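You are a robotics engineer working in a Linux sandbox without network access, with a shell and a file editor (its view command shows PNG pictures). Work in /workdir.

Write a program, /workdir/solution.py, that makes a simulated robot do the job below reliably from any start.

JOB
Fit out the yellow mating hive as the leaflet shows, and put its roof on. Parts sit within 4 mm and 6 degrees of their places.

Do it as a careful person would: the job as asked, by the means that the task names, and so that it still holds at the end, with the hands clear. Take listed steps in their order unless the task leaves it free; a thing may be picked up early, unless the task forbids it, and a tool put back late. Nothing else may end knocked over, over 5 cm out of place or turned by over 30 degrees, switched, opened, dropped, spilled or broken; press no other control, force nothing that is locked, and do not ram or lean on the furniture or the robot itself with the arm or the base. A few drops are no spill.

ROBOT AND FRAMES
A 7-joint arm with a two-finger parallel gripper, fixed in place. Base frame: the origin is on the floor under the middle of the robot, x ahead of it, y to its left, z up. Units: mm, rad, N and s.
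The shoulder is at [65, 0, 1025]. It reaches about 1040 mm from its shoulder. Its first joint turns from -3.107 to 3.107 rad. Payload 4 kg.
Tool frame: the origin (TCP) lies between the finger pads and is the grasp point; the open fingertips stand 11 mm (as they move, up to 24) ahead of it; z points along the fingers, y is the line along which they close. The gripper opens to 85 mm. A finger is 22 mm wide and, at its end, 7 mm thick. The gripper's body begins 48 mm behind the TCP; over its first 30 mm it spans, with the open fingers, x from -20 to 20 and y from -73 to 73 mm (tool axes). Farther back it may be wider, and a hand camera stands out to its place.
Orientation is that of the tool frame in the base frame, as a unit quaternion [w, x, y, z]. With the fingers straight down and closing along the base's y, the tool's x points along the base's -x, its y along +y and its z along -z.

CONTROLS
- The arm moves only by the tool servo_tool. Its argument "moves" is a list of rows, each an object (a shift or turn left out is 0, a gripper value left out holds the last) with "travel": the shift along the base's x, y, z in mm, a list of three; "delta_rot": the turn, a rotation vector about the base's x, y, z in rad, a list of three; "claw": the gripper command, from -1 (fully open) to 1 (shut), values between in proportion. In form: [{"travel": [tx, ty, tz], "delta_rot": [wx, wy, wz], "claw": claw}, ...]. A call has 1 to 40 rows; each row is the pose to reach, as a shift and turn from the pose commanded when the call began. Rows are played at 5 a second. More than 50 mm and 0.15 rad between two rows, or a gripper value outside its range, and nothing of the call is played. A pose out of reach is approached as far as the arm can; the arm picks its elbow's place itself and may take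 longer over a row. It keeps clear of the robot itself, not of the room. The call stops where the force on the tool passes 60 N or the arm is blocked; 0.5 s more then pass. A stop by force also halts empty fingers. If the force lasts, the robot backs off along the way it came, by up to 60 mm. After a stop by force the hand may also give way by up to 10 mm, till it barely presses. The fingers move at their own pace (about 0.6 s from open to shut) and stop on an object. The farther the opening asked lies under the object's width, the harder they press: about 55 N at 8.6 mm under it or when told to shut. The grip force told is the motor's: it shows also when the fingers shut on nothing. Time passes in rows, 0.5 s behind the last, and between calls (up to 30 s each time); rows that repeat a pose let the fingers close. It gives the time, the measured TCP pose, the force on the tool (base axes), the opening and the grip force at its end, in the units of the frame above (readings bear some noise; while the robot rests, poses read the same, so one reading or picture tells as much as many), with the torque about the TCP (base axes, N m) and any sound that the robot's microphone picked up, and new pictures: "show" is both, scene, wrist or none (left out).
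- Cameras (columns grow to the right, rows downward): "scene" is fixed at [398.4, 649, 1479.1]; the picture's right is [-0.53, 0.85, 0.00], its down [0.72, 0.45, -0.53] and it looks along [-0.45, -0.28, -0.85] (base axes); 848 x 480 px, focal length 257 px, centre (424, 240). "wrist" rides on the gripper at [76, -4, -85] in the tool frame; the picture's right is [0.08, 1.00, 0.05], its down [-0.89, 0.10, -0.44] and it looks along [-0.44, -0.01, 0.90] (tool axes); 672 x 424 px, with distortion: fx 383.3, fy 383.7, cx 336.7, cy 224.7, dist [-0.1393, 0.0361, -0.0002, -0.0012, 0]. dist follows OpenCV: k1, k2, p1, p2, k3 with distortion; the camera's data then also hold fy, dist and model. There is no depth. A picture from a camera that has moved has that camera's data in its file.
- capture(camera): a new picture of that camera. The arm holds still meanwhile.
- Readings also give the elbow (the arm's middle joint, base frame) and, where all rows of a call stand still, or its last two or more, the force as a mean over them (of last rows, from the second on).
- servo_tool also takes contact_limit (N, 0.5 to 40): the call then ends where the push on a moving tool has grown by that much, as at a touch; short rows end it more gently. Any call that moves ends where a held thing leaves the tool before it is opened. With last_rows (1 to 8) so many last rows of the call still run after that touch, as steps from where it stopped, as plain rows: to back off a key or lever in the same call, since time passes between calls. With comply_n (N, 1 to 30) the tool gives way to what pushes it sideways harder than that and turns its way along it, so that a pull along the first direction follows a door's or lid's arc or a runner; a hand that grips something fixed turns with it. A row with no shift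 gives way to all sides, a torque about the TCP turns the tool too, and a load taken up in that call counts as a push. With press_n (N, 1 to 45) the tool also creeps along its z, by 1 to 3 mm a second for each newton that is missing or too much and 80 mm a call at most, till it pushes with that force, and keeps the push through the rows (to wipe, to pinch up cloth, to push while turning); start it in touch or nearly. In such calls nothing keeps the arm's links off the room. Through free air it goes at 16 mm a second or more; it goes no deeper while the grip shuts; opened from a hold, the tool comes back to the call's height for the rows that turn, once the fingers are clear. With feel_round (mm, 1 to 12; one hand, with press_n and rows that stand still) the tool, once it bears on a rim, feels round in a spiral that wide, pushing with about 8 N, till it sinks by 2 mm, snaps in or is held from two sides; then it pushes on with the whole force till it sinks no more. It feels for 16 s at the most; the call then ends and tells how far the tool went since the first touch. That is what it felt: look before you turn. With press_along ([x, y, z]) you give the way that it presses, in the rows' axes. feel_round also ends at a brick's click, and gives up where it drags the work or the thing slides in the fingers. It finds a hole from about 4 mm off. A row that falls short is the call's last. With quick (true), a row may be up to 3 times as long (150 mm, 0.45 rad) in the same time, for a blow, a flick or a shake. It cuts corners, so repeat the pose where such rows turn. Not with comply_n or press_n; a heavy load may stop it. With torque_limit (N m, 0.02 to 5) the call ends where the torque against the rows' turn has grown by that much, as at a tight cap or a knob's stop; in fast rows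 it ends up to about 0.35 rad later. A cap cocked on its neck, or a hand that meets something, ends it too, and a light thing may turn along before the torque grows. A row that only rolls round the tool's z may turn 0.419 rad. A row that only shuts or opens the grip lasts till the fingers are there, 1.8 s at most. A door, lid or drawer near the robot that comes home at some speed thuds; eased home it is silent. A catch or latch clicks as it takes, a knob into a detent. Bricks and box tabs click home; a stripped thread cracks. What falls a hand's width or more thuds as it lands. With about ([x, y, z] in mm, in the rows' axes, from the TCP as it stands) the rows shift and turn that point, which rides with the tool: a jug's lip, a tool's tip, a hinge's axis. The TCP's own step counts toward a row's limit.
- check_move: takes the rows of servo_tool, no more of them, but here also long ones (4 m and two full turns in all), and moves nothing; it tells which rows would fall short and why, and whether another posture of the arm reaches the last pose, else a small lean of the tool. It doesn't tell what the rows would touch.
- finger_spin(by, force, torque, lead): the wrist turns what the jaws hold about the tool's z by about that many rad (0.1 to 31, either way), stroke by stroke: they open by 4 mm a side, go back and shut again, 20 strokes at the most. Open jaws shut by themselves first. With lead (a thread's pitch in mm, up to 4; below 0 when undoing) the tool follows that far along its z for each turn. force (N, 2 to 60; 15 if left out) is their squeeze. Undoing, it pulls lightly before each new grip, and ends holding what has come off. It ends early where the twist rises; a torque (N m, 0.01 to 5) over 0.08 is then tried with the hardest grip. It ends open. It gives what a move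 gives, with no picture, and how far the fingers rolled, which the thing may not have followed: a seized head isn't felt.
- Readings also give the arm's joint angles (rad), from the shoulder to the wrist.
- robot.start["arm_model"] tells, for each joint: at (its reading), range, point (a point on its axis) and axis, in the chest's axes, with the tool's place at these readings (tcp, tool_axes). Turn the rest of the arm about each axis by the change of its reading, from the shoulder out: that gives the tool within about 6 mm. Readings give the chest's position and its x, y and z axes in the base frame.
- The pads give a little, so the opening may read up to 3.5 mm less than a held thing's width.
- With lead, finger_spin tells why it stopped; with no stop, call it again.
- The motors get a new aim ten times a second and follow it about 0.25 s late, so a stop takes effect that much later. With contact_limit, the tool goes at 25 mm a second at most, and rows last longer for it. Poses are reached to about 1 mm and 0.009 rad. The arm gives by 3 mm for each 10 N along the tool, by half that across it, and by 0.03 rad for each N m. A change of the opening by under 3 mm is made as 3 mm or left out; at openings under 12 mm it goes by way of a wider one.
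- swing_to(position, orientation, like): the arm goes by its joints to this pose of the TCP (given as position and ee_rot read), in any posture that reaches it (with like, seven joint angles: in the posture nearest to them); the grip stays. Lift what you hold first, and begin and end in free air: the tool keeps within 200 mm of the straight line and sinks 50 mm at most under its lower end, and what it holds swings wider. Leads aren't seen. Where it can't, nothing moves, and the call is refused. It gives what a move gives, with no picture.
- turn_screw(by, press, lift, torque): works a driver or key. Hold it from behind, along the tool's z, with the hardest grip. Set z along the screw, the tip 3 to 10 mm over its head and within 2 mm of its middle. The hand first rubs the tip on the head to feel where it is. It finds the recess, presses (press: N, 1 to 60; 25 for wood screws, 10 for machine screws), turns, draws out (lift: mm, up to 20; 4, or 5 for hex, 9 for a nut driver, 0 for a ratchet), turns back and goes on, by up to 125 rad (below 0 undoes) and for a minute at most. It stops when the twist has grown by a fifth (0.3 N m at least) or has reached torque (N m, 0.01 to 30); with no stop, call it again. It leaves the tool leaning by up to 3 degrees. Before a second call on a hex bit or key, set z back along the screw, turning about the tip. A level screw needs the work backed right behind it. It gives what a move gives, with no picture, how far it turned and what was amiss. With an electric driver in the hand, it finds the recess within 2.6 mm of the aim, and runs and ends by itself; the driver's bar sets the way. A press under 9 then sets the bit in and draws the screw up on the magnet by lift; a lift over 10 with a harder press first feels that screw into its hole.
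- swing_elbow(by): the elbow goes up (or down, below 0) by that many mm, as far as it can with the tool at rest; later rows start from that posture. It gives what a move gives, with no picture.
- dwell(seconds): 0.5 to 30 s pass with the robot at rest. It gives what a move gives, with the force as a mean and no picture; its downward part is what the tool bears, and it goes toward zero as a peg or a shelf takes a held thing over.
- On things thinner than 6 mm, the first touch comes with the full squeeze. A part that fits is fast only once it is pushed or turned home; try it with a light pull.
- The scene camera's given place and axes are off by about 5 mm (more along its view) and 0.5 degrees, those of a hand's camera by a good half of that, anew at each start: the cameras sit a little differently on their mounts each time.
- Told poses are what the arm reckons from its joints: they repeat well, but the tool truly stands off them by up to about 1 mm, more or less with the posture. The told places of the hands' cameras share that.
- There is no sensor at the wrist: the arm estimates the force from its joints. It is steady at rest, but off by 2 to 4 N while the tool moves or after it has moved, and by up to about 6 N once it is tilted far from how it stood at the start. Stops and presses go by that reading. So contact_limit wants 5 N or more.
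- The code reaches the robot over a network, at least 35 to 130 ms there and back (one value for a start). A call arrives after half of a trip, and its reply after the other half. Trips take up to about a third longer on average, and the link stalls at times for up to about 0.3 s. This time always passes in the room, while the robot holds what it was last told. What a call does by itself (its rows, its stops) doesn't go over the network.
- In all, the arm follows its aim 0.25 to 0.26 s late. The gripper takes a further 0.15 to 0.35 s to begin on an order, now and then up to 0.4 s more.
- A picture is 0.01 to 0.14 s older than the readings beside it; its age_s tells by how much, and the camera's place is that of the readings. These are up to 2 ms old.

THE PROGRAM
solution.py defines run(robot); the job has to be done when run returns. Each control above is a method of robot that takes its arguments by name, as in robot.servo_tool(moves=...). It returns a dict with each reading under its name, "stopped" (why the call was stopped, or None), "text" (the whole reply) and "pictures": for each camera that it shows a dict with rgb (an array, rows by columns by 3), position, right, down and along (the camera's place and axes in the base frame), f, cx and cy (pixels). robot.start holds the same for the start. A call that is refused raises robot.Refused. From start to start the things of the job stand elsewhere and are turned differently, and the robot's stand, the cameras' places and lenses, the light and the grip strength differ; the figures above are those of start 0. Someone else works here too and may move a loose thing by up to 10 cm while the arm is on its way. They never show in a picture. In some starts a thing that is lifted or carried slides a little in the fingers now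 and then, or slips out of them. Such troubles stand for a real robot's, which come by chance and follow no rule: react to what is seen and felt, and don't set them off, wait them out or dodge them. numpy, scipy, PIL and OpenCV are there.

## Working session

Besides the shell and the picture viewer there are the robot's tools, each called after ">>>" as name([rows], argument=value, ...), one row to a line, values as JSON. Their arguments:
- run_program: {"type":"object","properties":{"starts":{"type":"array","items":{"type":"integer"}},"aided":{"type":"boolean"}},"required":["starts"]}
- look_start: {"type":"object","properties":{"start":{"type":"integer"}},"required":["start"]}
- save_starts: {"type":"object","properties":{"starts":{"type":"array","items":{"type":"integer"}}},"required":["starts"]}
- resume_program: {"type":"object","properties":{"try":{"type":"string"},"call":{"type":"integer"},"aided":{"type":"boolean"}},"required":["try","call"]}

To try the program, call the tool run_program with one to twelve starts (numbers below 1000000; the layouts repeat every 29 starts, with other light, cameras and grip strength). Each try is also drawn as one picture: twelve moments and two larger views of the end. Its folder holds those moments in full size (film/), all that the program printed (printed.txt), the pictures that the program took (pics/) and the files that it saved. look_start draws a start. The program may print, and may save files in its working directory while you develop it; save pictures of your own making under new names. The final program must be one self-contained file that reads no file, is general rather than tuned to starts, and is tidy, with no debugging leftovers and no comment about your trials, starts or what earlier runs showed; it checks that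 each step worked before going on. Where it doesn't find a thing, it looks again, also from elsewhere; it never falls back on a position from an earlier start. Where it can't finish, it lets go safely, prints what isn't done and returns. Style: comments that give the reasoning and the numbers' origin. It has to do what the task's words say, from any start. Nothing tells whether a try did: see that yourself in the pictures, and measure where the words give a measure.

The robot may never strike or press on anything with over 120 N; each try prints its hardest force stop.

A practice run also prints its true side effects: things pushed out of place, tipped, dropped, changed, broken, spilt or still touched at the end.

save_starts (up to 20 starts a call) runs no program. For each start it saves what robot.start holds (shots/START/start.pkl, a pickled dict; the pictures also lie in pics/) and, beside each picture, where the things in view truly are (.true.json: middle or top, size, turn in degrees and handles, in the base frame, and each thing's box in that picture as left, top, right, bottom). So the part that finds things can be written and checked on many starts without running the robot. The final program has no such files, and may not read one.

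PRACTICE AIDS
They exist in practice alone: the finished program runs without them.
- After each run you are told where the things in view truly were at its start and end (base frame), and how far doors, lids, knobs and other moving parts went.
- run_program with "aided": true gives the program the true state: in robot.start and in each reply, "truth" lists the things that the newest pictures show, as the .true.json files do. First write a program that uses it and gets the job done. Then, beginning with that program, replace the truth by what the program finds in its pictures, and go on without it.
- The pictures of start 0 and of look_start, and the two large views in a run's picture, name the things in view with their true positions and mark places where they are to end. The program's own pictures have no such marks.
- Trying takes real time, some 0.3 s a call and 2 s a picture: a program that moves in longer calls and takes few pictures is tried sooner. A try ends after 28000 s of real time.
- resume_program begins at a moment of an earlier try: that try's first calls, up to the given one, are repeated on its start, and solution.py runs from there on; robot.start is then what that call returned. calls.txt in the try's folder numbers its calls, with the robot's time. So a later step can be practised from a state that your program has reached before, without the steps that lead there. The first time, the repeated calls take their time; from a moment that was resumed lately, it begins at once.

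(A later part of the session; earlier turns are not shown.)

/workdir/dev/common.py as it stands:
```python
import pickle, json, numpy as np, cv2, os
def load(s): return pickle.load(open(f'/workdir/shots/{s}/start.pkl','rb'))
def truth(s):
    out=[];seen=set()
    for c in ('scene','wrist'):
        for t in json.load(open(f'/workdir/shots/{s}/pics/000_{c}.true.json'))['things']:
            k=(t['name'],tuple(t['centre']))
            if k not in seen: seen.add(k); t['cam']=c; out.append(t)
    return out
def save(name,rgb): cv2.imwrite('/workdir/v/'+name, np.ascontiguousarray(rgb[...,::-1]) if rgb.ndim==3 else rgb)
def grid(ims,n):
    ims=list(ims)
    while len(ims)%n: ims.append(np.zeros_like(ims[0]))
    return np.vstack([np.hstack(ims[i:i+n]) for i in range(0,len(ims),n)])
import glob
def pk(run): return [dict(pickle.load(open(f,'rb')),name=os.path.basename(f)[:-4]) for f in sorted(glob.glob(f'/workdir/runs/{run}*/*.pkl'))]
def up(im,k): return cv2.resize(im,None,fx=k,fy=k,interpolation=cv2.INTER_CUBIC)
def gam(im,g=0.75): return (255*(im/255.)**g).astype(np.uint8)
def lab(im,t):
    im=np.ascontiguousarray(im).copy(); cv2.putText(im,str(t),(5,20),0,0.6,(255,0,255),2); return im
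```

```bash
cd /workdir; cat src/g_job.py; cat dev/wrap.py dev/lg.sh dev/lib.py
```

```text
# -------------------------------------------------------------------------------------- job

# Survey pictures: bearing and distance of the camera from the shoulder, and its outward lean.
# Together they take in all that the arm can reach between its right and its mast.
SURVEY = ((1.57, 510, 0.25), (1.13, 420, 0.42), (0.61, 420, 0.42), (0.09, 420, 0.42), (-0.44, 420, 0.42))
KIT = ('roof', 'crown board', 'hive', 'frame', 'stand', 'feeder', 'excluder', 'block', 'slide')
TOUCH, BUMP = 6, 14     # N: the force reading wanders by 4 N, and by more on long or tilting moves
# Spreads of a held part in the tool's axes: what the pads leave free, and the play in the rest.
SLIDING, SETTLING = (7, 0.1, 7, 0.001, 0.12, 0.001), (0.7, 1, 0.7, 0.012, 0.01, 0.012)
# Offsets at which a part is tried in its seat, in units of its play.
FEELING = ((0, 0), (0, 0), (0, 1), (0, -1), (1, 0), (-1, 0), (1, 1), (-1, -1), (1, -1), (-1, 1), (0, 2), (0, -2),
           (2, 0), (-2, 0))


class Job:
    def __init__(self, robot):
        self.robot, self.arm, self.scene = robot, Arm(robot), Scene()
        self.view = View(robot.start['pictures']['wrist'], [], [])
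        self.plan = Planner(self.arm, self.scene, inverse(self.arm.T) @ self.view.told)

    def picture(self):
        plan = self.plan
        view = self.view = View(self.robot.capture(camera='wrist')['pictures']['wrist'], [], self.scene.things)
        self.arm.T = view.told @ inverse(plan.mount)       # newer than the last reading
        view.T, view.hand = view.told @ self.scene.mount_error, plan.bodies(self.arm.T)[:1]
        if plan.held:
            plan.held.T = self.arm.T @ inverse(plan.grip.T)
        return view

    def rise(self):
        if self.plan.headroom(self.arm.aim) < 10:
            self.arm.move(self.plan.above(self.arm.aim), contact_limit=BUMP)

    def travel(self, T):
        self.rise()
        top = self.plan.above(T)
        for angles in self.plan.route(top):
            self.arm.swing(angles)
        if abs(top - T).max() > 1:
            self.arm.move(T, contact_limit=BUMP)

    def picture_from(self, T):
        self.travel(T)
        return self.picture()

    def look_at(self, thing, sides):
        return self.picture_from(self.plan.viewpoint(thing, sides))

    def survey(self, shift):
        return [self.picture_from(self.plan.sighting(self.arm.shoulder + far * level(bearing - shift) + 250 * Z,
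                                                     lean * level(bearing - shift) - Z, bearing - shift))
                for bearing, far, lean in SURVEY]

    def measure(self):
        """Finds the bench and the things, and calibrates the camera on them."""
        scene, arm = self.scene, self.arm
        views = self.survey(0)
        scene.begin(views)
        for kind in KIT[1:]:
            if not scene.find([scene.make(kind, pose()) for _ in range(3 if kind == 'frame' else 1)], views):
                raise Trouble(f'the {kind} was not found')
            if kind in ('crown board', 'hive', 'slide'):
                scene.calibrate(views, (4, 3, 2))
        scene.find_leaflet(views)
        # Only with the hand turned and tilted does an error of the mount differ from a shift of the things.
        hive = self.hive
        for spin in (-1.6, 0, 1.6):
            T = standing(hive.middle, arm.bearing(hive.middle) + spin) @ DOWNWARD
            views.append(self.picture_from(self.plan.above(T, 80)))
            scene.align(views[-1])
        scene.calibrate(views, (5, 3, 2, 2))
        scene.bench = [thing.middle for thing in scene.things if thing.kind in MODELS]
        if min(support(outlines([view], hive)) for view in views[-3:]) < 0.5:
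            raise Trouble('the hive does not show at one place in all pictures')

    def take_stock(self):
        """Clears the hand, and finds anew all that is neither held nor fitted."""
        arm, plan, scene = self.arm, self.plan, self.scene
        if plan.held:
            arm.grip(0)
            plan.held.T = arm.T @ inverse(plan.grip.T)
            if arm.opening < plan.grip.width / 2:
                plan.held = None
        self.rise()
        if not plan.held:
            arm.grip(WIDEST)
        views = self.survey(0)
        sought = [thing for thing in scene.things if thing.kind in KIT and thing is not plan.held and not thing.holder]
        for thing in sought:
            thing.found = False
        for kind in KIT:
            things = [thing for thing in sought if thing.kind == kind]
            if things:
                before = things[0].T
                scene.find(things, views)
                scene.carry_along(things[0], before)

    @property
    def hive(self):
        return self.scene.all('hive')[0]

    def seats(self, holder, place, depth, home, play, drop=0, ways=2):
        size = self.scene.size
        return [Seat(holder, standing(size * np.array(place), yaw), size * depth, size * home, play, drop)
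                for yaw in (0, np.pi)[:ways]]

    def take(self, part, grip, views):
        """Grips a part and lifts it clear."""
        arm, plan = self.arm, self.plan
        arm.grip(plan.opening(part, part.T @ grip.T, grip.width)[0])
        self.scene.refit(part, views + [self.picture_from(part.T @ grip.T @ pose(-BACK_OFF * Z))])
        goal, rise = part.T @ grip.T, plan.way_out(part) + HOVER
        arm.move(goal @ pose(-0.7 * BACK_OFF * Z), contact_limit=BUMP)
        arm.line(goal, 3, contact_limit=TOUCH)
        if np.linalg.norm(difference(arm.T, goal)[0]) > 3:
            raise Trouble(f'the fingers met something on their way to the {part.kind}')
        arm.grip(0)
        if not grip.width - 4.5 < arm.opening < grip.width + 1.5:
            raise Trouble(f'the fingers shut to {arm.opening} mm on the {part.kind}')
        plan.held, part.holder, self.meant = part, None, grip.T
        plan.grip = grip._replace(T=inverse(part.T) @ arm.T)
        arm.move(moved(arm.aim, rise * Z), contact_limit=25)

    def check_hold(self, view):
        """Measures how the part sits in the fingers."""
        plan, tool = self.plan, self.arm.T
        # The pads have centred and squared the part; its other three freedoms stay as they were.
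        shift, rotation = difference(pose(), inverse(self.meant) @ plan.grip.T)
        plan.held.T = tool @ inverse(self.meant @ moved(pose(), shift * (1, 0, 1), rotation * Y))
        for spread in (SETTLING, SLIDING):
            fit(plan.held, [view], spread, tool @ pose(12 * Z))
        self.scene.refit(plan.held, [view], SETTLING, tool @ pose(12 * Z))
        plan.grip = plan.grip._replace(T=inverse(plan.held.T) @ tool)

    def put(self, seat):
        """Lowers the held part into a seat until it bears there. Where it is caught on the way,
        it is lifted a little, looked at again and tried a little to one side."""
        arm, plan, part = self.arm, self.plan, self.plan.held
        wide = part.kind in ('crown board', 'roof')       # these hide the hive below them

        def over(height, offset=(0, 0)):
            return moved(seat_pose(seat) @ pose((*offset, 0)) @ plan.grip.T, height * Z)

        def look():
            view = self.picture()
            self.check_hold(view)
            if seat.holder and not wide:
                self.scene.refit(seat.holder, [view])

        if wide and seat.holder:
            self.scene.refit(seat.holder, [self.picture_from(T) for T in plan.lookouts(over(0), seat.holder, self.view)])
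        aside = (0, -4 if part.kind == 'slide' and seat.holder is self.hive else 0)    # off the wall
        self.travel(plan.above(over(seat.depth + HOVER, aside)))
        look()
        height = seat.depth
        arm.move(over(height + 8, aside), contact_limit=BUMP)
        for offset in np.array(FEELING) * seat.play:
            look()
            arm.line(over(height + 4, offset), 2, contact_limit=TOUCH) and arm.line(over(-6, offset), 2, contact_limit=TOUCH)
            if arm.opening < plan.grip.width / 2:
                raise Trouble(f'the {part.kind} has left the fingers')
            height = arm.T[2, 3] - over(0)[2, 3]
            if height < seat.home:
                return
            arm.move(moved(arm.aim, 7 * Z), 3)
        raise Trouble(f'the {part.kind} stops {height:.0f} mm above its place')

    def release(self):
        arm, plan, part = self.arm, self.plan, self.plan.held
        arm.grip(min(plan.opening(part, arm.T, plan.grip.width)[0], plan.grip.width + 10))
        plan.held = None
        arm.move(arm.aim @ pose(-BACK_OFF * Z), contact_limit=BUMP)
        self.rise()
        arm.grip(WIDEST)

    def inspect(self, part):
        """Looks at a part from close by, and at the hive if the part is on it."""
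        fitted = part.gap(self.hive) < 3
        sides = {'excluder': [(1, 0, 1.3), (-1, 0, 1.3)]}.get(part.kind, [part.T[2, :3]])
        if part.kind == 'slide' and part.T[2, 2] > 0.9 or part.kind == 'roof' and fitted:
            sides = [(0, -1, 1)] if part.kind == 'slide' else [(Z - self.hive.T[:3, 1]) @ part.T[:3, :3]]
        view = self.look_at(part, sides)
        if fitted:
            self.scene.refit(self.hive, [view])
        self.scene.refit(part, [view])
        return view

    def install(self, kind, seats, slots=()):
        """Gets a part into one of its seats, and ends only when it has been seen there."""
        def off(part):
            """The larger of the distance and the angle to the seat, as a share of the 4 mm and 6 degrees allowed."""
            middle = pose(part.shape.middle)
            errors = [np.linalg.norm(difference(seat_pose(seat) @ middle, part.T @ middle), axis=1) for seat in seats]
            return (errors / np.array([4, np.radians(6)])).max(1).min()

        troubles = 0
        for _ in range(8):
            try:
                if not self.plan.held:
                    part = min((thing for thing in self.scene.all(kind) if not thing.holder), key=off)
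                    view = self.inspect(part)
                    if off(part) < 0.9:
                        part.holder = self.hive
                        return
                    grip, seat = self.plan.next_move(part, seats, slots)
                    self.take(part, grip, [view])
                self.put(seat)
                part.T = seat_pose(seat)
                self.release()
            except Trouble:
                troubles += 1
                if troubles > 1:
                    raise
                self.take_stock()
        raise Trouble(f'the {kind} does not stay in its place')

    def work(self):
        try:
            self.measure()
        except Trouble:
            self.measure()
        hive, block = self.hive, self.scene.all('block')[0]
        self.install('excluder', self.seats(hive, (GROOVE, 0, FLOOR), RIM - FLOOR, 12, (1, 1.5)))
        self.install('feeder', self.seats(hive, (68, 0, FLOOR), RIM - FLOOR, 12, (2, 2)))
        for x in NOTCHES:
            self.install('frame', self.seats(hive, (x, 0, NOTCH - 78), RIM - NOTCH + 78, 8.3, (1, 1), drop=7))
        self.install('slide', self.seats(hive, (ENTRANCE, -WALL - GUIDE_GAP / 2, FLOOR), GUIDE_TOP - FLOOR, 8, (1.5, 0.8), ways=1),
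                     self.seats(block, (0, SHORT_SLOT, SLOT_FLOOR), SLOT_TOP - SLOT_FLOOR, 10, (1, 0.5)))
        self.install('crown board', self.seats(hive, (0, 0, LEDGE), RIM - LEDGE, 3, (1.5, 1.5)))
        self.install('roof', self.seats(hive, (0, 0, 100), 16, 8, (1.5, 1.5)))


def run(robot):
    try:
        Job(robot).work()
    except Trouble as trouble:
        print(f'Not done: {trouble}')


# ---- development wrapper
import pickle, time, traceback, sys
np.set_printoptions(suppress=True, precision=1, linewidth=220, sign=' ')
_log = None; _n = [0]; _job = [None]; _truth = [None]
def L(*a): print(*a, file=_log, flush=True)
def D(A, B):
    s, r = difference(pose(), inverse(A) @ B); return '[%.1f %.1f %.1f | %.1f %.1f %.1f]' % (*s, *np.degrees(r))
NAMES={'hive':'hive body','roof':'hive roof','crown board':'crown board','frame':'wax frame','stand':'frame stand','feeder':'fondant feeder','excluder':'queen excluder','block':'slotted block','slide':'entrance slide','leaflet':'mating hive leaflet'}
def _err(t):
    Ls = [o for o in _truth[0] or [] if o['name'] == NAMES.get(t.kind)]
    if not Ls: return ''
    m = t.middle; o = min(Ls, key=lambda o: np.linalg.norm(o['centre'] - m)); per = 360 if t.kind in ('hive', 'block', 'leaflet') else 180
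    return 'ERR %.1f,%.1f,%.1f/%.1f tilt %s' % (*(m - o['centre']), (np.degrees(yaw_of(t.T)) - o['yaw'] + per / 2) % per - per / 2, o.get('tilt'))
class _Proxy:
    def __init__(s, r): s._r = r; s.start = r.start; s.Refused = r.Refused
    def __getattr__(s, k):
        f = getattr(s._r, k)
        def g(**kw):
            r = f(**kw); _n[0] += 1
            if k == 'capture': _truth[0] = r.get('truth')
            return r
        return g
def _patch(cls, name):
    def deco(f):
        old = getattr(cls, name); setattr(cls, name, lambda self, *a, **k: f(old, self, *a, **k))
    return deco
@_patch(Arm, 'arrived')
def _(old, s, T):
    r = old(s, T); sh, ro = difference(T, s.T); snd = [l for l in s.reply['text'].split('\n') if l.split(':')[0] not in ('time','position','ee_rot','force','wrist_torque','grip_width','gripper_force','joint angles','elbow','chest position','chest axes','truth','mean force',"joints allow a turn about the tool's z of")]
    L('   #%d t%.0f' % (_n[0], s.reply['time']), sys._getframe(2).f_code.co_name, s.T[:3, 3].round(), 'e', sh, ro * 1000, 'F', s.reply['force'], 'w', s.opening, *[x.replace('the force on the tool changed by as much as was asked','TOUCH').split("; the commanded")[0][:200] for x in snd]); return r
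@_patch(View, '__init__')
def _(old, s, p, *a):
    old(s, p, *a); s.n = _n[0]; s.meta = {k: v for k, v in p.items() if k != 'rgb'}
_fit = fit; _fits = []
def fit(thing, views, spread, frame=None):
    T0 = thing.T; r = _fit(thing, views, spread, frame)
    if sys._getframe(1).f_code.co_name not in ('find','begin','check_hold'):
        M = pose(thing.shape.middle)
        L('  fit%d' % len(_fits), thing.kind, [v.n for v in views], '%.2f' % r, D(T0 @ M, thing.T @ M), _err(thing))
        S = _job[0].scene
        _fits.append(dict(kind=thing.kind, T0=T0, T=thing.T, spread=spread, frame=frame, size=S.size, table=S.table, r=r, others=[(t.kind, t.T) for t in S.things if t is not thing and t.kind in MODELS], views=[(v.n, v.meta, v.T, [(h.shape.lo, h.shape.hi, h.T) for h in v.hand]) for v in views], truth=_truth[0]))
    return r
def _trace(cls, name):
    @_patch(cls, name)
    def _(old, s, *a, **k):
        L(name.upper(), *[x.kind for x in a if isinstance(x, Thing)], *[x for x in a if isinstance(x, str)], 'cpu %.0f' % time.process_time())
        return old(s, *a, **k)
for _k in ('bring', 'take', 'put', 'release', 'take_stock', 'recover', 'install'):
    if hasattr(Job, _k): _trace(Job, _k)
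@_patch(Trouble, '__init__')
def _(old, s, *a): old(s, *a); L('TROUBLE', *a)
@_patch(Job, '__init__')
def _(old, s, r): _job[0] = s; old(s, r)
@_patch(Job, 'measure')
def _(old, s, *a):
    r = old(s, *a); S = s.scene
    L('MEASURED table %.1f size %.4f (%.1f) mount' % (S.table, S.size, S.size * 224), D(pose(), S.mount_error), *['\n   %s %s %.0f %s' % (t.kind, t.middle, np.degrees(yaw_of(t.T)), _err(t)) for t in S.things]); return r
@_patch(Planner, 'choose')
def _(old, s, part, *a):
    r = old(s, part, *a)
    if sys._getframe(2).f_code.co_name != 'prospect': L('  choose %.0f' % r[0], *([r[1].T[:3, 3], 'lean %.0f w %.0f' % (np.degrees(np.arccos(-r[1].T[2, 2])), r[1].width), r[2].holder and r[2].holder.kind] if r[1] else []))
    return r
@_patch(Scene, 'find')
def _(old, s, things, views):
    T = [t.middle for t in things]; r = old(s, things, views)
    L('  find', things[0].kind, r, *['%.2f %s%s' % (support(outlines(views, t)), t.middle, ' moved %.0f' % min(np.linalg.norm(t.middle - m) for m in T) if T[0][2] > 300 else '') for t in things]); return r
@_patch(Job, 'check_hold')
def _(old, s, v):
    G = s.plan.grip.T; old(s, v); L('  hold', D(G, s.plan.grip.T), 'total', D(s.meant, s.plan.grip.T))
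_run = run
def run(robot):
    global _log
    _log = open('log.txt', 'w'); t0 = time.time()
    pickle.dump(robot.start, open('start.pickle', 'wb'))
    try: _run(_Proxy(robot))
    except Exception: L(traceback.format_exc()); print('CRASH')
    L('END real %.0f cpu %.0f calls %d' % (time.time() - t0, time.process_time(), _n[0]))
    pickle.dump(_fits, open('fits.pickle', 'wb'))
#!/bin/sh
# short summary of runs: lg.sh 016
for d in /workdir/runs/$1_*; do echo "== $(basename $d)"; python3 - $d <<'P'
import sys,re
out=[]
for l in open(sys.argv[1]+'/log.txt'):
    l=l.strip()
    if l.startswith('INSTALL'): out.append('|'+l.split()[1][:5])
    elif l.startswith('choose') and 'lean' in l: out.append('>%s(%s,%s)'%(l.split()[-1][:1],l.split()[1],l.split('lean')[1].split()[0]))
    elif 'TOUCH' in l: out.append('t%.1f'%(float(re.search(r' e \[(.*?)\]',l).group(1).split()[2])-6))
    elif l.startswith('TROUBLE'): out.append('!!'+l[8:110]+'!!')
    elif l.startswith('#') and not re.search(r'w [\d.]+$',l): out.append('<'+l.split(' w ')[1][:90]+'>')
    elif l.startswith('hold'):
        v=[float(x) for x in re.findall(r'-?[\d.]+',l)][:6]
        if max(map(abs,v[:3]))>1.8 or max(map(abs,v[3:]))>1.5: out.append('hold'+l.split(']')[0][4:]+']')
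    elif l.startswith('find') and ('False' in l or re.search(r'moved \d\d',l)): out.append(l)
    elif l.startswith('END') or 'Error' in l: out.append(l)
print(*out)
P
done
import glob as _g
from common import *
for _f in sorted(_g.glob('/workdir/src/*.py')): exec(compile(open(_f).read(),_f,'exec'))
np.set_printoptions(suppress=True,precision=2,linewidth=220)
def tool_of(p): return pose(p['tcp'],Rotation.from_quat(np.roll(p['q'],-1)).as_matrix())
def view_of(p,things=()):
    T=tool_of(p); lens=apply(inverse(T),p['position']) if 'scene' not in p['name'] else np.array([80,0,-83.])
    v=View(p,[Thing('hand',hand_shape(p['grip'],tuple(lens)),T)],things); v.rgb=p['rgb']; v.name=p['name']; return v
def truth_of(P):
    out={}
    for p in P:
        for t in p['truth'] or []:
            L=out.setdefault(t['name'],[])
            if all(np.linalg.norm(np.subtract(t['centre'],o['centre']))>8 for o in L): L.append(t)
    return out
def overlay(v,things,k=1.0,col=(0,255,255)):
    im=up(gam(v.rgb),k)
    for t in things:
        for l in outlines([v],t):
            w,o=l.match(2)
            for q,ww,oo in zip(l.pixels,w/l.weight,o): cv2.circle(im,tuple(np.round(((q+.5)*k-.5)*16).astype(int).tolist()),14,col if ww*np.exp(-.5*oo*oo)>.35 else (255,0,255),-1,cv2.LINE_AA,4)
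    return im
RUNS=['012_start%d'%s for s in range(29,39)]+['011_start%d'%s for s in (10,15,18)]

NAMES={'hive':'hive body','roof':'hive roof','crown board':'crown board','frame':'wax frame','stand':'frame stand','feeder':'fondant feeder','excluder':'queen excluder','block':'slotted block','slide':'entrance slide','leaflet':'mating hive leaflet'}
def err(t,T):
    L=T.get(NAMES[t.kind])
    if not L: return '?'
    m=t.middle; o=min(L,key=lambda o:np.linalg.norm(o['centre']-m)); per=360 if t.kind in ('hive','block','leaflet') else 180
    return '%.0f,%.0f,%.0f/%.0f'%(*(m-o['centre']),(np.degrees(yaw_of(t.T))-o['yaw']+per/2)%per-per/2)
def crop(v,t,k=5,h=56,things=None,out=400,at=None):
    im=overlay(v,things or [t],k); c=((v.project(t.middle if at is None else at)+.5)*k).astype(int); c=np.clip(c,0,im.shape[1::-1]); im=cv2.copyMakeBorder(im,*[h*k]*4,0)
    return cv2.resize(im[c[1]:c[1]+2*h*k,c[0]:c[0]+2*h*k],(out,out),interpolation=cv2.INTER_AREA)
class FakeRobot:
    def __init__(s,start): s.start=start
def true_scene(s):
    L={}
    for q in (s,s+29):
        if q<40:
            for t in truth(q):
                if q==s or t['name'] not in L or L[t['name']][0]['q']==q: t['q']=q; L.setdefault(t['name'],[]).append(t)
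    h=L['hive body'][0]; S=Scene(); S.table=h['foot_top_z'][0]; S.size=k=h['size'][0]/224
    def add(kind,t,rest=pose()):
        th=S.make(kind,standing((0,0,S.table),np.radians(t['yaw']))@pose(rest[:3,3]*k,rest[:3,:3])); th.T=moved(th.T,(t['centre']-th.middle)*[1,1,0]); S.things.append(th); return th
    for kind in ('hive','roof','crown board','feeder'): add(kind,L[NAMES[kind]][0])
    F=[add('frame',t,pose((0,0,21))) for t in L['wax frame']]
    S.things.append(S.make('stand',standing((*np.mean([f.middle[:2] for f in F],0),S.table),yaw_of(F[0].T))))
    e=add('excluder',L['queen excluder'][0],pose((0,0,6))); S.things.append(S.make('block',S.within(e,(0,-42.5,-6))))
    t=L['entrance slide'][0]; add('slide',t,RESTS['slide'][t['tilt']>85][0])
    if 'mating hive leaflet' in L:
        t=L['mating hive leaflet'][0]
        S.things.append(Thing('leaflet',Shape([(span(245), (0.72 * z - 35, 190), (z, z + 29)) for z in range(0, 290, 29)]),standing((*t['centre'][:2],S.table),np.radians(t['yaw']))@pose((0,30-t['size'][1]/2,0))))
    st=load(s); a=Arm(FakeRobot(st)); w=st['pictures']['wrist']
    return S,Planner(a,S,inverse(a.T)@pose(w['position'],square(np.column_stack([w['right'],w['down'],w['along']]))))
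def run_dir(r): return _g.glob(f'/workdir/runs/{r.split("_")[0].zfill(3)}_start{r.split("_")[1]}')[0]
def pic(r,n):
    d=run_dir(r); f=sorted(_g.glob(d+'/pics/*_wrist.png'),key=lambda p:int(os.path.basename(p).split('_')[0]))[1+captures(r).index(n)][:-4]
    m=json.load(open(f+'.json')); m['rgb']=cv2.imread(f+'.png')[...,::-1]; return m
def load_fit(r,i):
    f=pickle.load(open(run_dir(r)+'/fits.pickle','rb'))[i]; S=Scene(); S.size=f['size']; S.table=f['table']
    S.things+=[S.make(*o) for o in f['others']]; t=S.make(f['kind'],f['T']); S.things.append(t); V=[]
    for n,meta,T,hands in f['views']:
        p=dict(meta,rgb=pic(r,n)['rgb']); v=View(p,[Thing('hand',Shape([list(zip(a,b)) for a,b in zip(lo,hi)]),H) for lo,hi,H in hands],S.things); v.T=T; v.rgb=p['rgb']; V.append(v)
    return f,S,t,V
def D(A,B):
    s,r=difference(pose(),inverse(A)@B); return '[%.1f %.1f %.1f | %.1f %.1f %.1f]'%(*s,*np.degrees(r))
def captures(r): return [int(l.split()[0]) for l in open(run_dir(r)+'/calls.txt') if 'capture' in l]
def first_views(r,things,count=5):
    f=run_dir(r)+'/start.pickle'; st=pickle.load(open(f,'rb')) if os.path.exists(f) else load(int(r.split('_')[1])); a=Arm(FakeRobot(st)); mount=inverse(a.T)@View(st['pictures']['wrist'],[],[]).told; V=[]
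    for n in captures(r)[:count]:
        p=pic(r,n); v=View(p,[],things); v.hand=[Thing('hand',hand_shape(85,tuple(mount[:3,3])),v.told@inverse(mount))]; v.rgb=p['rgb']; V.append(v)
    return V
```

```bash
cd /workdir; cat dev/t16.py dev/show.py dev/one.py dev/p1.py dev/common.py; dev/lg.sh 016
```

```text
from lib import *
import sys,time
cv2.setNumThreads(1)
def hold_fit(part,view,tool):
    start=part.T; frame=tool@pose(12*Z); rated=[]
    def rate(T,spreads,doubt):
        part.T=T
        for spread in spreads: r=fit(part,[view],spread,frame)
        rated.append((r-doubt,part.T))
    rate(start,(SETTLING,SETTLING),0)
    for sink in (3,6,9,12): rate(moved(start,-sink*Z),(SETTLING,(1.5,.1,2,.001,.02,.001),SETTLING),.04+.002*sink)
    for sink in (0,6): rate(moved(start,-sink*Z),(SETTLING,SLIDING,SETTLING),.1)
    part.T=max(rated,key=lambda p:p[0])[1]
    return np.array([r for r,_ in rated])
for r in sys.argv[1:]:
    F=pickle.load(open(run_dir(r)+'/fits.pickle','rb')); last=None
    for i,f in enumerate(F):
        if len(f['views'])==2 and f['kind']!='hive': last=f
        if tuple(f['spread'])==SETTLING and last is not None:
            # first in-hand picture after a take; rebuild the grip-time prediction from the log
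            f,S,t,V=load_fit(r,i); tool=f['frame']@pose(-12*Z)
            L=open(run_dir(r)+'/log.txt').read().split('  fit%d '%i)[1].split('\n')[1]; import re
            h=np.array([float(x) for x in re.findall(r'-?[\d.]+',L)][:6]); G=inverse(f['T'])@tool@inverse(moved(pose(),h[:3],np.radians(h[3:])))
            T0=tool@inverse(G); tr={NAMES[t.kind]:[o for o in f['truth'] if o['name']==NAMES[t.kind]]}; row=[]
            for up_ in (0,5):
                t.T=moved(T0,up_*Z); e0=err(t,tr); t0=time.time(); R=hold_fit(t,V[0],tool); row+=[e0,R if not up_ else R.argmax(),err(t,tr),D(T0@G,t.T@G)]
            print(r,i,t.kind,*row,'%.1fs'%(time.time()-t0)); last=None
# show.py run_start fit[:zoom] ...   raw | before | after
from lib import *
import sys
rows=[]
for a in sys.argv[2:]:
    i,*z=a.split(':'); f,S,t,V=load_fit(sys.argv[1],int(i)); v=V[int(z[1]) if len(z)>1 else -1]; m=t.middle
    if z and z[0]:
        h=int(z[0]); k=max(1,round(250/h)); c=lambda L: crop(v,t,k,h,L,500,m)
    else: c=lambda L: overlay(v,L,1.0)
    after=c([t]); raw=c([t.at(pose((0,0,9999)))]); t.T=f['T0']; before=c([t])
    rows+=[lab(raw,a),before,after] if z and z[0] else [lab(raw,a),after]
save('a.png',grid(rows,3 if z and z[0] else 2))
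from lib import *
import sys
ims=[]
for a in sys.argv[2:]:
    f,S,t,V=load_fit(sys.argv[1],int(a.rstrip('r'))); ims.append(lab(overlay(V[-1],[] if a[-1]=='r' else [t],2),a))
save('a.png',np.vstack(ims))
from lib import *
import sys,time
for s in range(int(sys.argv[1]),29,2):
    S,P=true_scene(s); h=S.all('hive')[0]; k=S.size; t0=time.time(); row=[]
    def seats(h,place,depth,n=2): return [Seat(h,standing(k*np.array(place),y),depth*k) for y in (0,np.pi)[:n]]
    def do(name,part,ss):
        m,g,seat=P.choose(part,ss)
        if g is None: row.append(name+':NONE'); part.T=seat_pose(ss[0]); return False
        part.T=seat_pose(seat); row.append('%s:%d/%d'%(name,m,np.degrees(np.arccos(-g.T[2,2])))); return True
    do('ex',S.all('excluder')[0],seats(h,(GROOVE,0,FLOOR),106))
    do('fe',S.all('feeder')[0],seats(h,(68,0,FLOOR),106))
    for f,x in zip(S.all('frame'),NOTCHES): do('f',f,seats(h,(x,0,22),94))
    sl=S.all('slide')[0]; b=S.all('block')[0]; fin=seats(h,(ENTRANCE,-WALL-2.3,FLOOR),35,1); T0=sl.T
    do('slot',sl,seats(b,(0,SHORT_SLOT,6),22))
    for q in seats(b,(0,SHORT_SLOT,6),22): sl.T=seat_pose(q); do('sl',sl,fin)
    do('cr',S.all('crown board')[0],seats(h,(0,0,LEDGE),6))
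    do('ro',S.all('roof')[0],seats(h,(0,0,100),30))
    print(s,*row,'%.0fs'%(time.time()-t0),flush=True)
import pickle, json, numpy as np, cv2, os
def load(s): return pickle.load(open(f'/workdir/shots/{s}/start.pkl','rb'))
def truth(s):
    out=[];seen=set()
    for c in ('scene','wrist'):
        for t in json.load(open(f'/workdir/shots/{s}/pics/000_{c}.true.json'))['things']:
            k=(t['name'],tuple(t['centre']))
            if k not in seen: seen.add(k); t['cam']=c; out.append(t)
    return out
def save(name,rgb): cv2.imwrite('/workdir/v/'+name, np.ascontiguousarray(rgb[...,::-1]) if rgb.ndim==3 else rgb)
def grid(ims,n):
    ims=list(ims)
    while len(ims)%n: ims.append(np.zeros_like(ims[0]))
    return np.vstack([np.hstack(ims[i:i+n]) for i in range(0,len(ims),n)])
import glob
def pk(run): return [dict(pickle.load(open(f,'rb')),name=os.path.basename(f)[:-4]) for f in sorted(glob.glob(f'/workdir/runs/{run}*/*.pkl'))]
def up(im,k): return cv2.resize(im,None,fx=k,fy=k,interpolation=cv2.INTER_CUBIC)
def gam(im,g=0.75): return (255*(im/255.)**g).astype(np.uint8)
def lab(im,t):
    im=np.ascontiguousarray(im).copy(); cv2.putText(im,str(t),(5,20),0,0.6,(255,0,255),2); return im
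== 016_start0
<85.3 stops so far: 1 stopped: the arm was blocked (arm near the robot's body)> !!the arm was blocked (arm near the robot's body); the commanded pose is now the measured one!! !!the arm refused a swing: it found no way there; nothing moved!! END real 1 cpu 1 calls 1
== 016_start1
|exclu >h(229,0) t40.7 t45.6 t45.5 t45.1 t45.4 t45.5 t45.4 t45.5 t45.8 t45.6 t45.9 t3.6 |feede >h(159,21) t1.0 |frame >h(197,0) t5.5 |frame >h(210,0) t0.6 |frame >h(207,0) t0.9 |slide >b(428,55) t-0.6 >h(213,10) t33.2 t33.3 t-1.0 |crown >h(229,0) !!the fingers shut to 18.1 mm on the crown board!! <85.1 heard: thud> >h(229,0) !!the fingers shut to 18.1 mm on the crown board!! END real 424 cpu 41 calls 271
== 016_start2
|exclu >h(162,21) t1.6 |feede >h(223,0) <0.0 stopped in row 3: the held thing left the tool> !!stopped in row 3: the held thing left the tool; the commanded pose is now the measured one!! find frame True 0.54 [ 366.6  429.3  803.7] moved 171 0.51 [ 133.9  539.6  804. ] moved 5 0.50 [ 197.3  452.5  803.8] moved 4 find feeder True 0.56 [634.6  -1.9 785.1] moved 63 >h(223,0) t0.6 |frame >h(195,0) t5.2 |frame >h(159,0) !!the frame does not show where it was expected!! >h(170,0) !!the frame does not show where it was expected!! END real 274 cpu 54 calls 146
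== 016_start3
|exclu >h(229,0) t7.4 |feede >h(201,7) hold [1.3 -0.3 -5.8 | 0.2 -0.5 -0.0] t0.1 |frame >h(196,0) <0.0 stopped in row 2: the held thing left the tool> !!stopped in row 2: the held thing left the tool; the commanded pose is now the measured one!! find frame True 0.71 [ 142.1  567.2  795. ] moved 3 0.63 [ 175.5  524.6  795.4] moved 2 0.54 [ 208.2  482.7  795.1] moved 22 >h(196,0) hold [-4.8 -0.6 -2.0 | -0.0 -6.1 0.1] hold [-4.1 -0.2 -1.6 | 0.1 -2.6 -0.1] t30.5 !!the frame does not show where it was expected!! END real 198 cpu 38 calls 110
== 016_start4
|exclu >h(189,14) t2.4 |feede >h(224,0) t0.3 |frame >h(195,0) t5.2 |frame >h(209,0) hold [-2.7 -0.4 -1.8 | -0.2 -7.8 -0.0] hold [1.0 0.0 0.3 | 0.0 1.8 0.0] t31.7 hold [-3.4 -0.1 -1.0 | 0.0 -2.4 -0.1] t32.5 hold [-3.7 0.0 -0.4 | -0.0 -1.9 0.1] t33.6 !!the frame does not show where it was expected!! !!the arm refused a swing: it found no way there; nothing moved!! END real 255 cpu 41 calls 134
== 016_start5
|exclu >h(191,14) hold [-0.1 -0.1 0.1 | -0.0 1.6 -0.0] t1.1 |feede >h(182,14) t0.8 |frame >h(197,0) t6.6 |frame >h(210,0) t1.8 |frame >h(189,14) t0.4 |slide !!no grip on the slide is in reach!! !!no grip on the slide is in reach!! END real 305 cpu 54 calls 160
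```

View /workdir/start0/pics/000_scene.png

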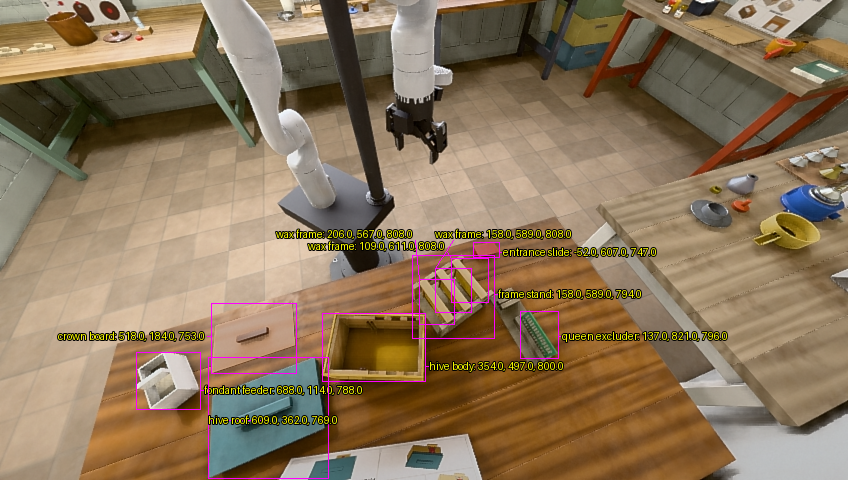

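```bash
cd /workdir/dev; export OMP_NUM_THREADS=1; (python t16.py 16_1 16_2 16_3 > o1 &  python t16.py 16_4 16_5 > o2; wait); cat o1 o2
```

```text
16_1 2 excluder 0,-0,-0/0 [0.71 0.61 0.63 0.6  0.15 0.61 0.6 ] 0,-0,-0/0 [0.0 -0.2 0.0 | -0.0 -0.1 -0.1] 0,-0,5/0 2 0,-0,-1/0 [-0.1 -0.2 0.9 | -0.0 -0.1 -0.1] 0.2s
16_1 32 feeder -1,0,-1/0 [0.67 0.51 0.34 0.44 0.31 0.64 0.4 ] -0,0,-1/0 [-0.1 0.3 -0.2 | -0.0 0.2 0.0] -1,0,4/0 2 -0,0,-1/0 [-0.8 0.2 0.0 | 0.0 0.6 0.1] 0.2s
16_1 40 frame 1,-3,-1/0 [0.6  0.59 0.42 0.14 0.07 0.54 0.44] 1,-3,-1/0 [0.2 -0.2 0.0 | -0.0 0.0 -0.1] 1,-3,4/0 1 1,-3,1/0 [0.6 -0.0 -1.8 | 0.0 0.0 -0.0] 0.1s
16_1 48 frame -0,-0,-0/-0 [0.37 0.5  0.47 0.19 0.06 0.57 0.4 ] 4,3,-1/0 [-0.5 -0.0 1.4 | 0.0 5.6 -0.1] -0,-0,5/-0 1 1,0,1/-0 [0.8 0.0 -1.6 | -0.0 0.3 0.1] 0.1s
16_1 56 frame -1,-1,-1/0 [0.44 0.49 0.36 0.09 0.06 0.57 0.48] 3,2,-1/0 [-0.5 -0.0 1.1 | -0.0 5.7 -0.1] -1,-1,4/0 1 -0,-0,1/0 [0.7 -0.0 -1.8 | -0.0 0.4 0.0] 0.1s
16_1 64 slide 0,-0,1/-0 [0.55 0.57 0.26 0.21 0.17 0.51 0.65] 2,0,-5/-0 [-3.8 -0.4 4.7 | 0.0 -0.4 -0.1] 0,-0,6/-0 2 -0,-0,-0/-0 [-0.7 -0.1 0.4 | 0.0 -0.6 -0.0] 0.1s
16_1 70 slide -1,-1,-3/0 [0.7  0.51 0.14 0.13 0.12 0.64 0.56] -1,-1,-3/0 [0.0 -0.5 -0.0 | 0.2 0.0 0.1] -1,-1,2/0 1 -0,-0,-2/0 [-0.1 -0.4 -1.5 | 0.2 0.5 0.1] 0.1s
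16_2 2 excluder -1,1,-1/-0 [0.18 0.13 0.14 0.14 0.13 0.58 0.59] 0,0,-6/-0 [-0.6 0.1 5.7 | 0.3 0.2 0.2] -1,1,4/-0 0 -0,1,4/-0 [2.0 0.3 -4.6 | 0.4 -0.0 0.2] 0.1s
16_2 12 feeder 0,-0,-0/1 [0.66 0.54 0.31 0.24 0.11 0.57 0.37] 0,-0,-0/0 [-0.1 -0.1 0.1 | 0.2 0.3 0.2] 0,-0,5/1 2 0,-0,-0/0 [-0.3 -0.1 0.2 | 0.1 0.4 0.2] 0.3s
16_2 20 frame 1,1,0/0 [0.51 0.4  0.24 0.25 0.24 0.41 0.42] 1,1,0/0 [0.0 0.4 -0.0 | -0.0 0.0 0.2] 1,1,5/0 2 1,1,-1/0 [-0.2 0.3 1.0 | -0.0 -0.0 0.1] 0.1s
16_3 2 excluder 1,-0,6/0 [0.63 0.58 0.64 0.61 0.44 0.58 0.64] 1,-1,-1/0 [2.7 0.1 7.3 | -0.0 -2.3 0.0] 1,-0,11/0 4 0,0,-1/0 [-0.3 0.1 6.9 | -0.0 -0.2 -0.0] 0.2s
16_3 10 feeder -1,1,5/-0 [0.33 0.46 0.7  0.54 0.31 0.65 0.65] -1,0,-1/-0 [-1.3 0.3 5.9 | -0.2 0.5 -0.0] -1,1,10/-0 4 -1,0,-1/-0 [-1.3 0.3 6.0 | -0.2 0.5 -0.0] 0.3s
16_3 20 frame -1,0,-0/-0 [0.19 0.56 0.44 0.33 0.26 0.37 0.4 ] -1,0,-3/-0 [0.3 0.2 3.0 | 0.0 0.1 0.0] -1,0,5/-0 3 -1,0,-4/-0 [0.2 0.3 3.7 | 0.0 0.1 -0.1] 0.1s
16_4 2 excluder 0,1,0/0 [0.39 0.67 0.68 0.67 0.66 0.63 0.64] 0,0,-6/0 [-1.8 0.4 5.5 | 0.2 -0.4 0.2] 0,1,5/0 2 0,0,-1/0 [-0.5 0.3 0.7 | 0.1 -0.3 0.1] 0.2s
16_4 10 feeder 1,1,4/0 [0.44 0.65 0.68 0.27 0.32 0.36 0.61] 0,0,0/0 [-1.1 0.7 4.0 | -0.3 0.1 0.1] 1,1,9/0 3 0,0,1/0 [-0.8 0.7 3.6 | -0.3 -0.0 0.2] 0.3s
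16_4 18 frame 1,-1,0/0 [0.53 0.38 0.14 0.2  0.04 0.48 0.31] 0,-0,1/0 [-0.2 0.6 -0.1 | -0.1 -0.0 0.1] 1,-1,5/0 2 0,0,-0/0 [-0.4 0.8 0.6 | -0.1 -0.3 0.2] 0.1s
16_4 26 frame 2,-1,0/-1 [0.46 0.28 0.21 0.22 0.15 0.46 0.43] 1,-0,1/-1 [-0.5 0.5 -0.3 | -0.0 0.0 0.1] 2,-1,5/-1 1 1,-1,3/-1 [-0.0 0.2 -2.2 | -0.0 -0.0 0.2] 0.1s
16_5 2 excluder -1,-1,-1/-0 [0.69 0.47 0.64 0.63 0.62 0.59 0.6 ] -1,-1,-1/-0 [-0.0 0.5 -0.0 | 0.2 0.0 0.2] -1,-1,4/-0 0 -1,-1,4/-0 [1.0 0.3 -4.9 | 0.1 0.0 0.1] 0.1s
16_5 10 feeder 0,0,-1/0 [0.58 0.57 0.34 0.05 0.05 0.49 0.51] 0,0,-1/-0 [-0.0 -0.1 -0.1 | 0.1 0.2 0.2] 0,0,4/0 2 0,0,-1/-0 [-0.1 -0.1 0.2 | 0.1 0.3 0.2] 0.3s
16_5 18 frame -2,-1,-2/-0 [0.19 0.54 0.41 0.21 0.16 0.6  0.46] -1,-3,-3/-1 [0.4 0.2 0.7 | -0.0 1.5 0.1] -2,-1,3/-0 5 -1,-3,2/-1 [1.0 0.3 -4.0 | 0.0 1.4 0.0] 0.1s
16_5 26 frame 1,-1,0/-0 [0.69 0.62 0.59 0.33 0.31 0.63 0.57] 1,-1,0/-0 [0.0 0.3 0.1 | -0.0 -0.0 0.1] 1,-1,5/-0 2 1,-1,-1/-0 [-0.1 0.4 0.9 | -0.0 0.0 -0.0] 0.1s
16_5 34 frame -1,-1,0/0 [0.68 0.55 0.49 0.42 0.02 0.57 0.46] -1,-1,0/0 [0.1 -0.4 0.0 | 0.0 -0.0 0.0] -1,-1,5/0 2 -2,-1,-1/0 [-0.1 -0.5 0.9 | 0.0 0.0 0.0] 0.1s
```

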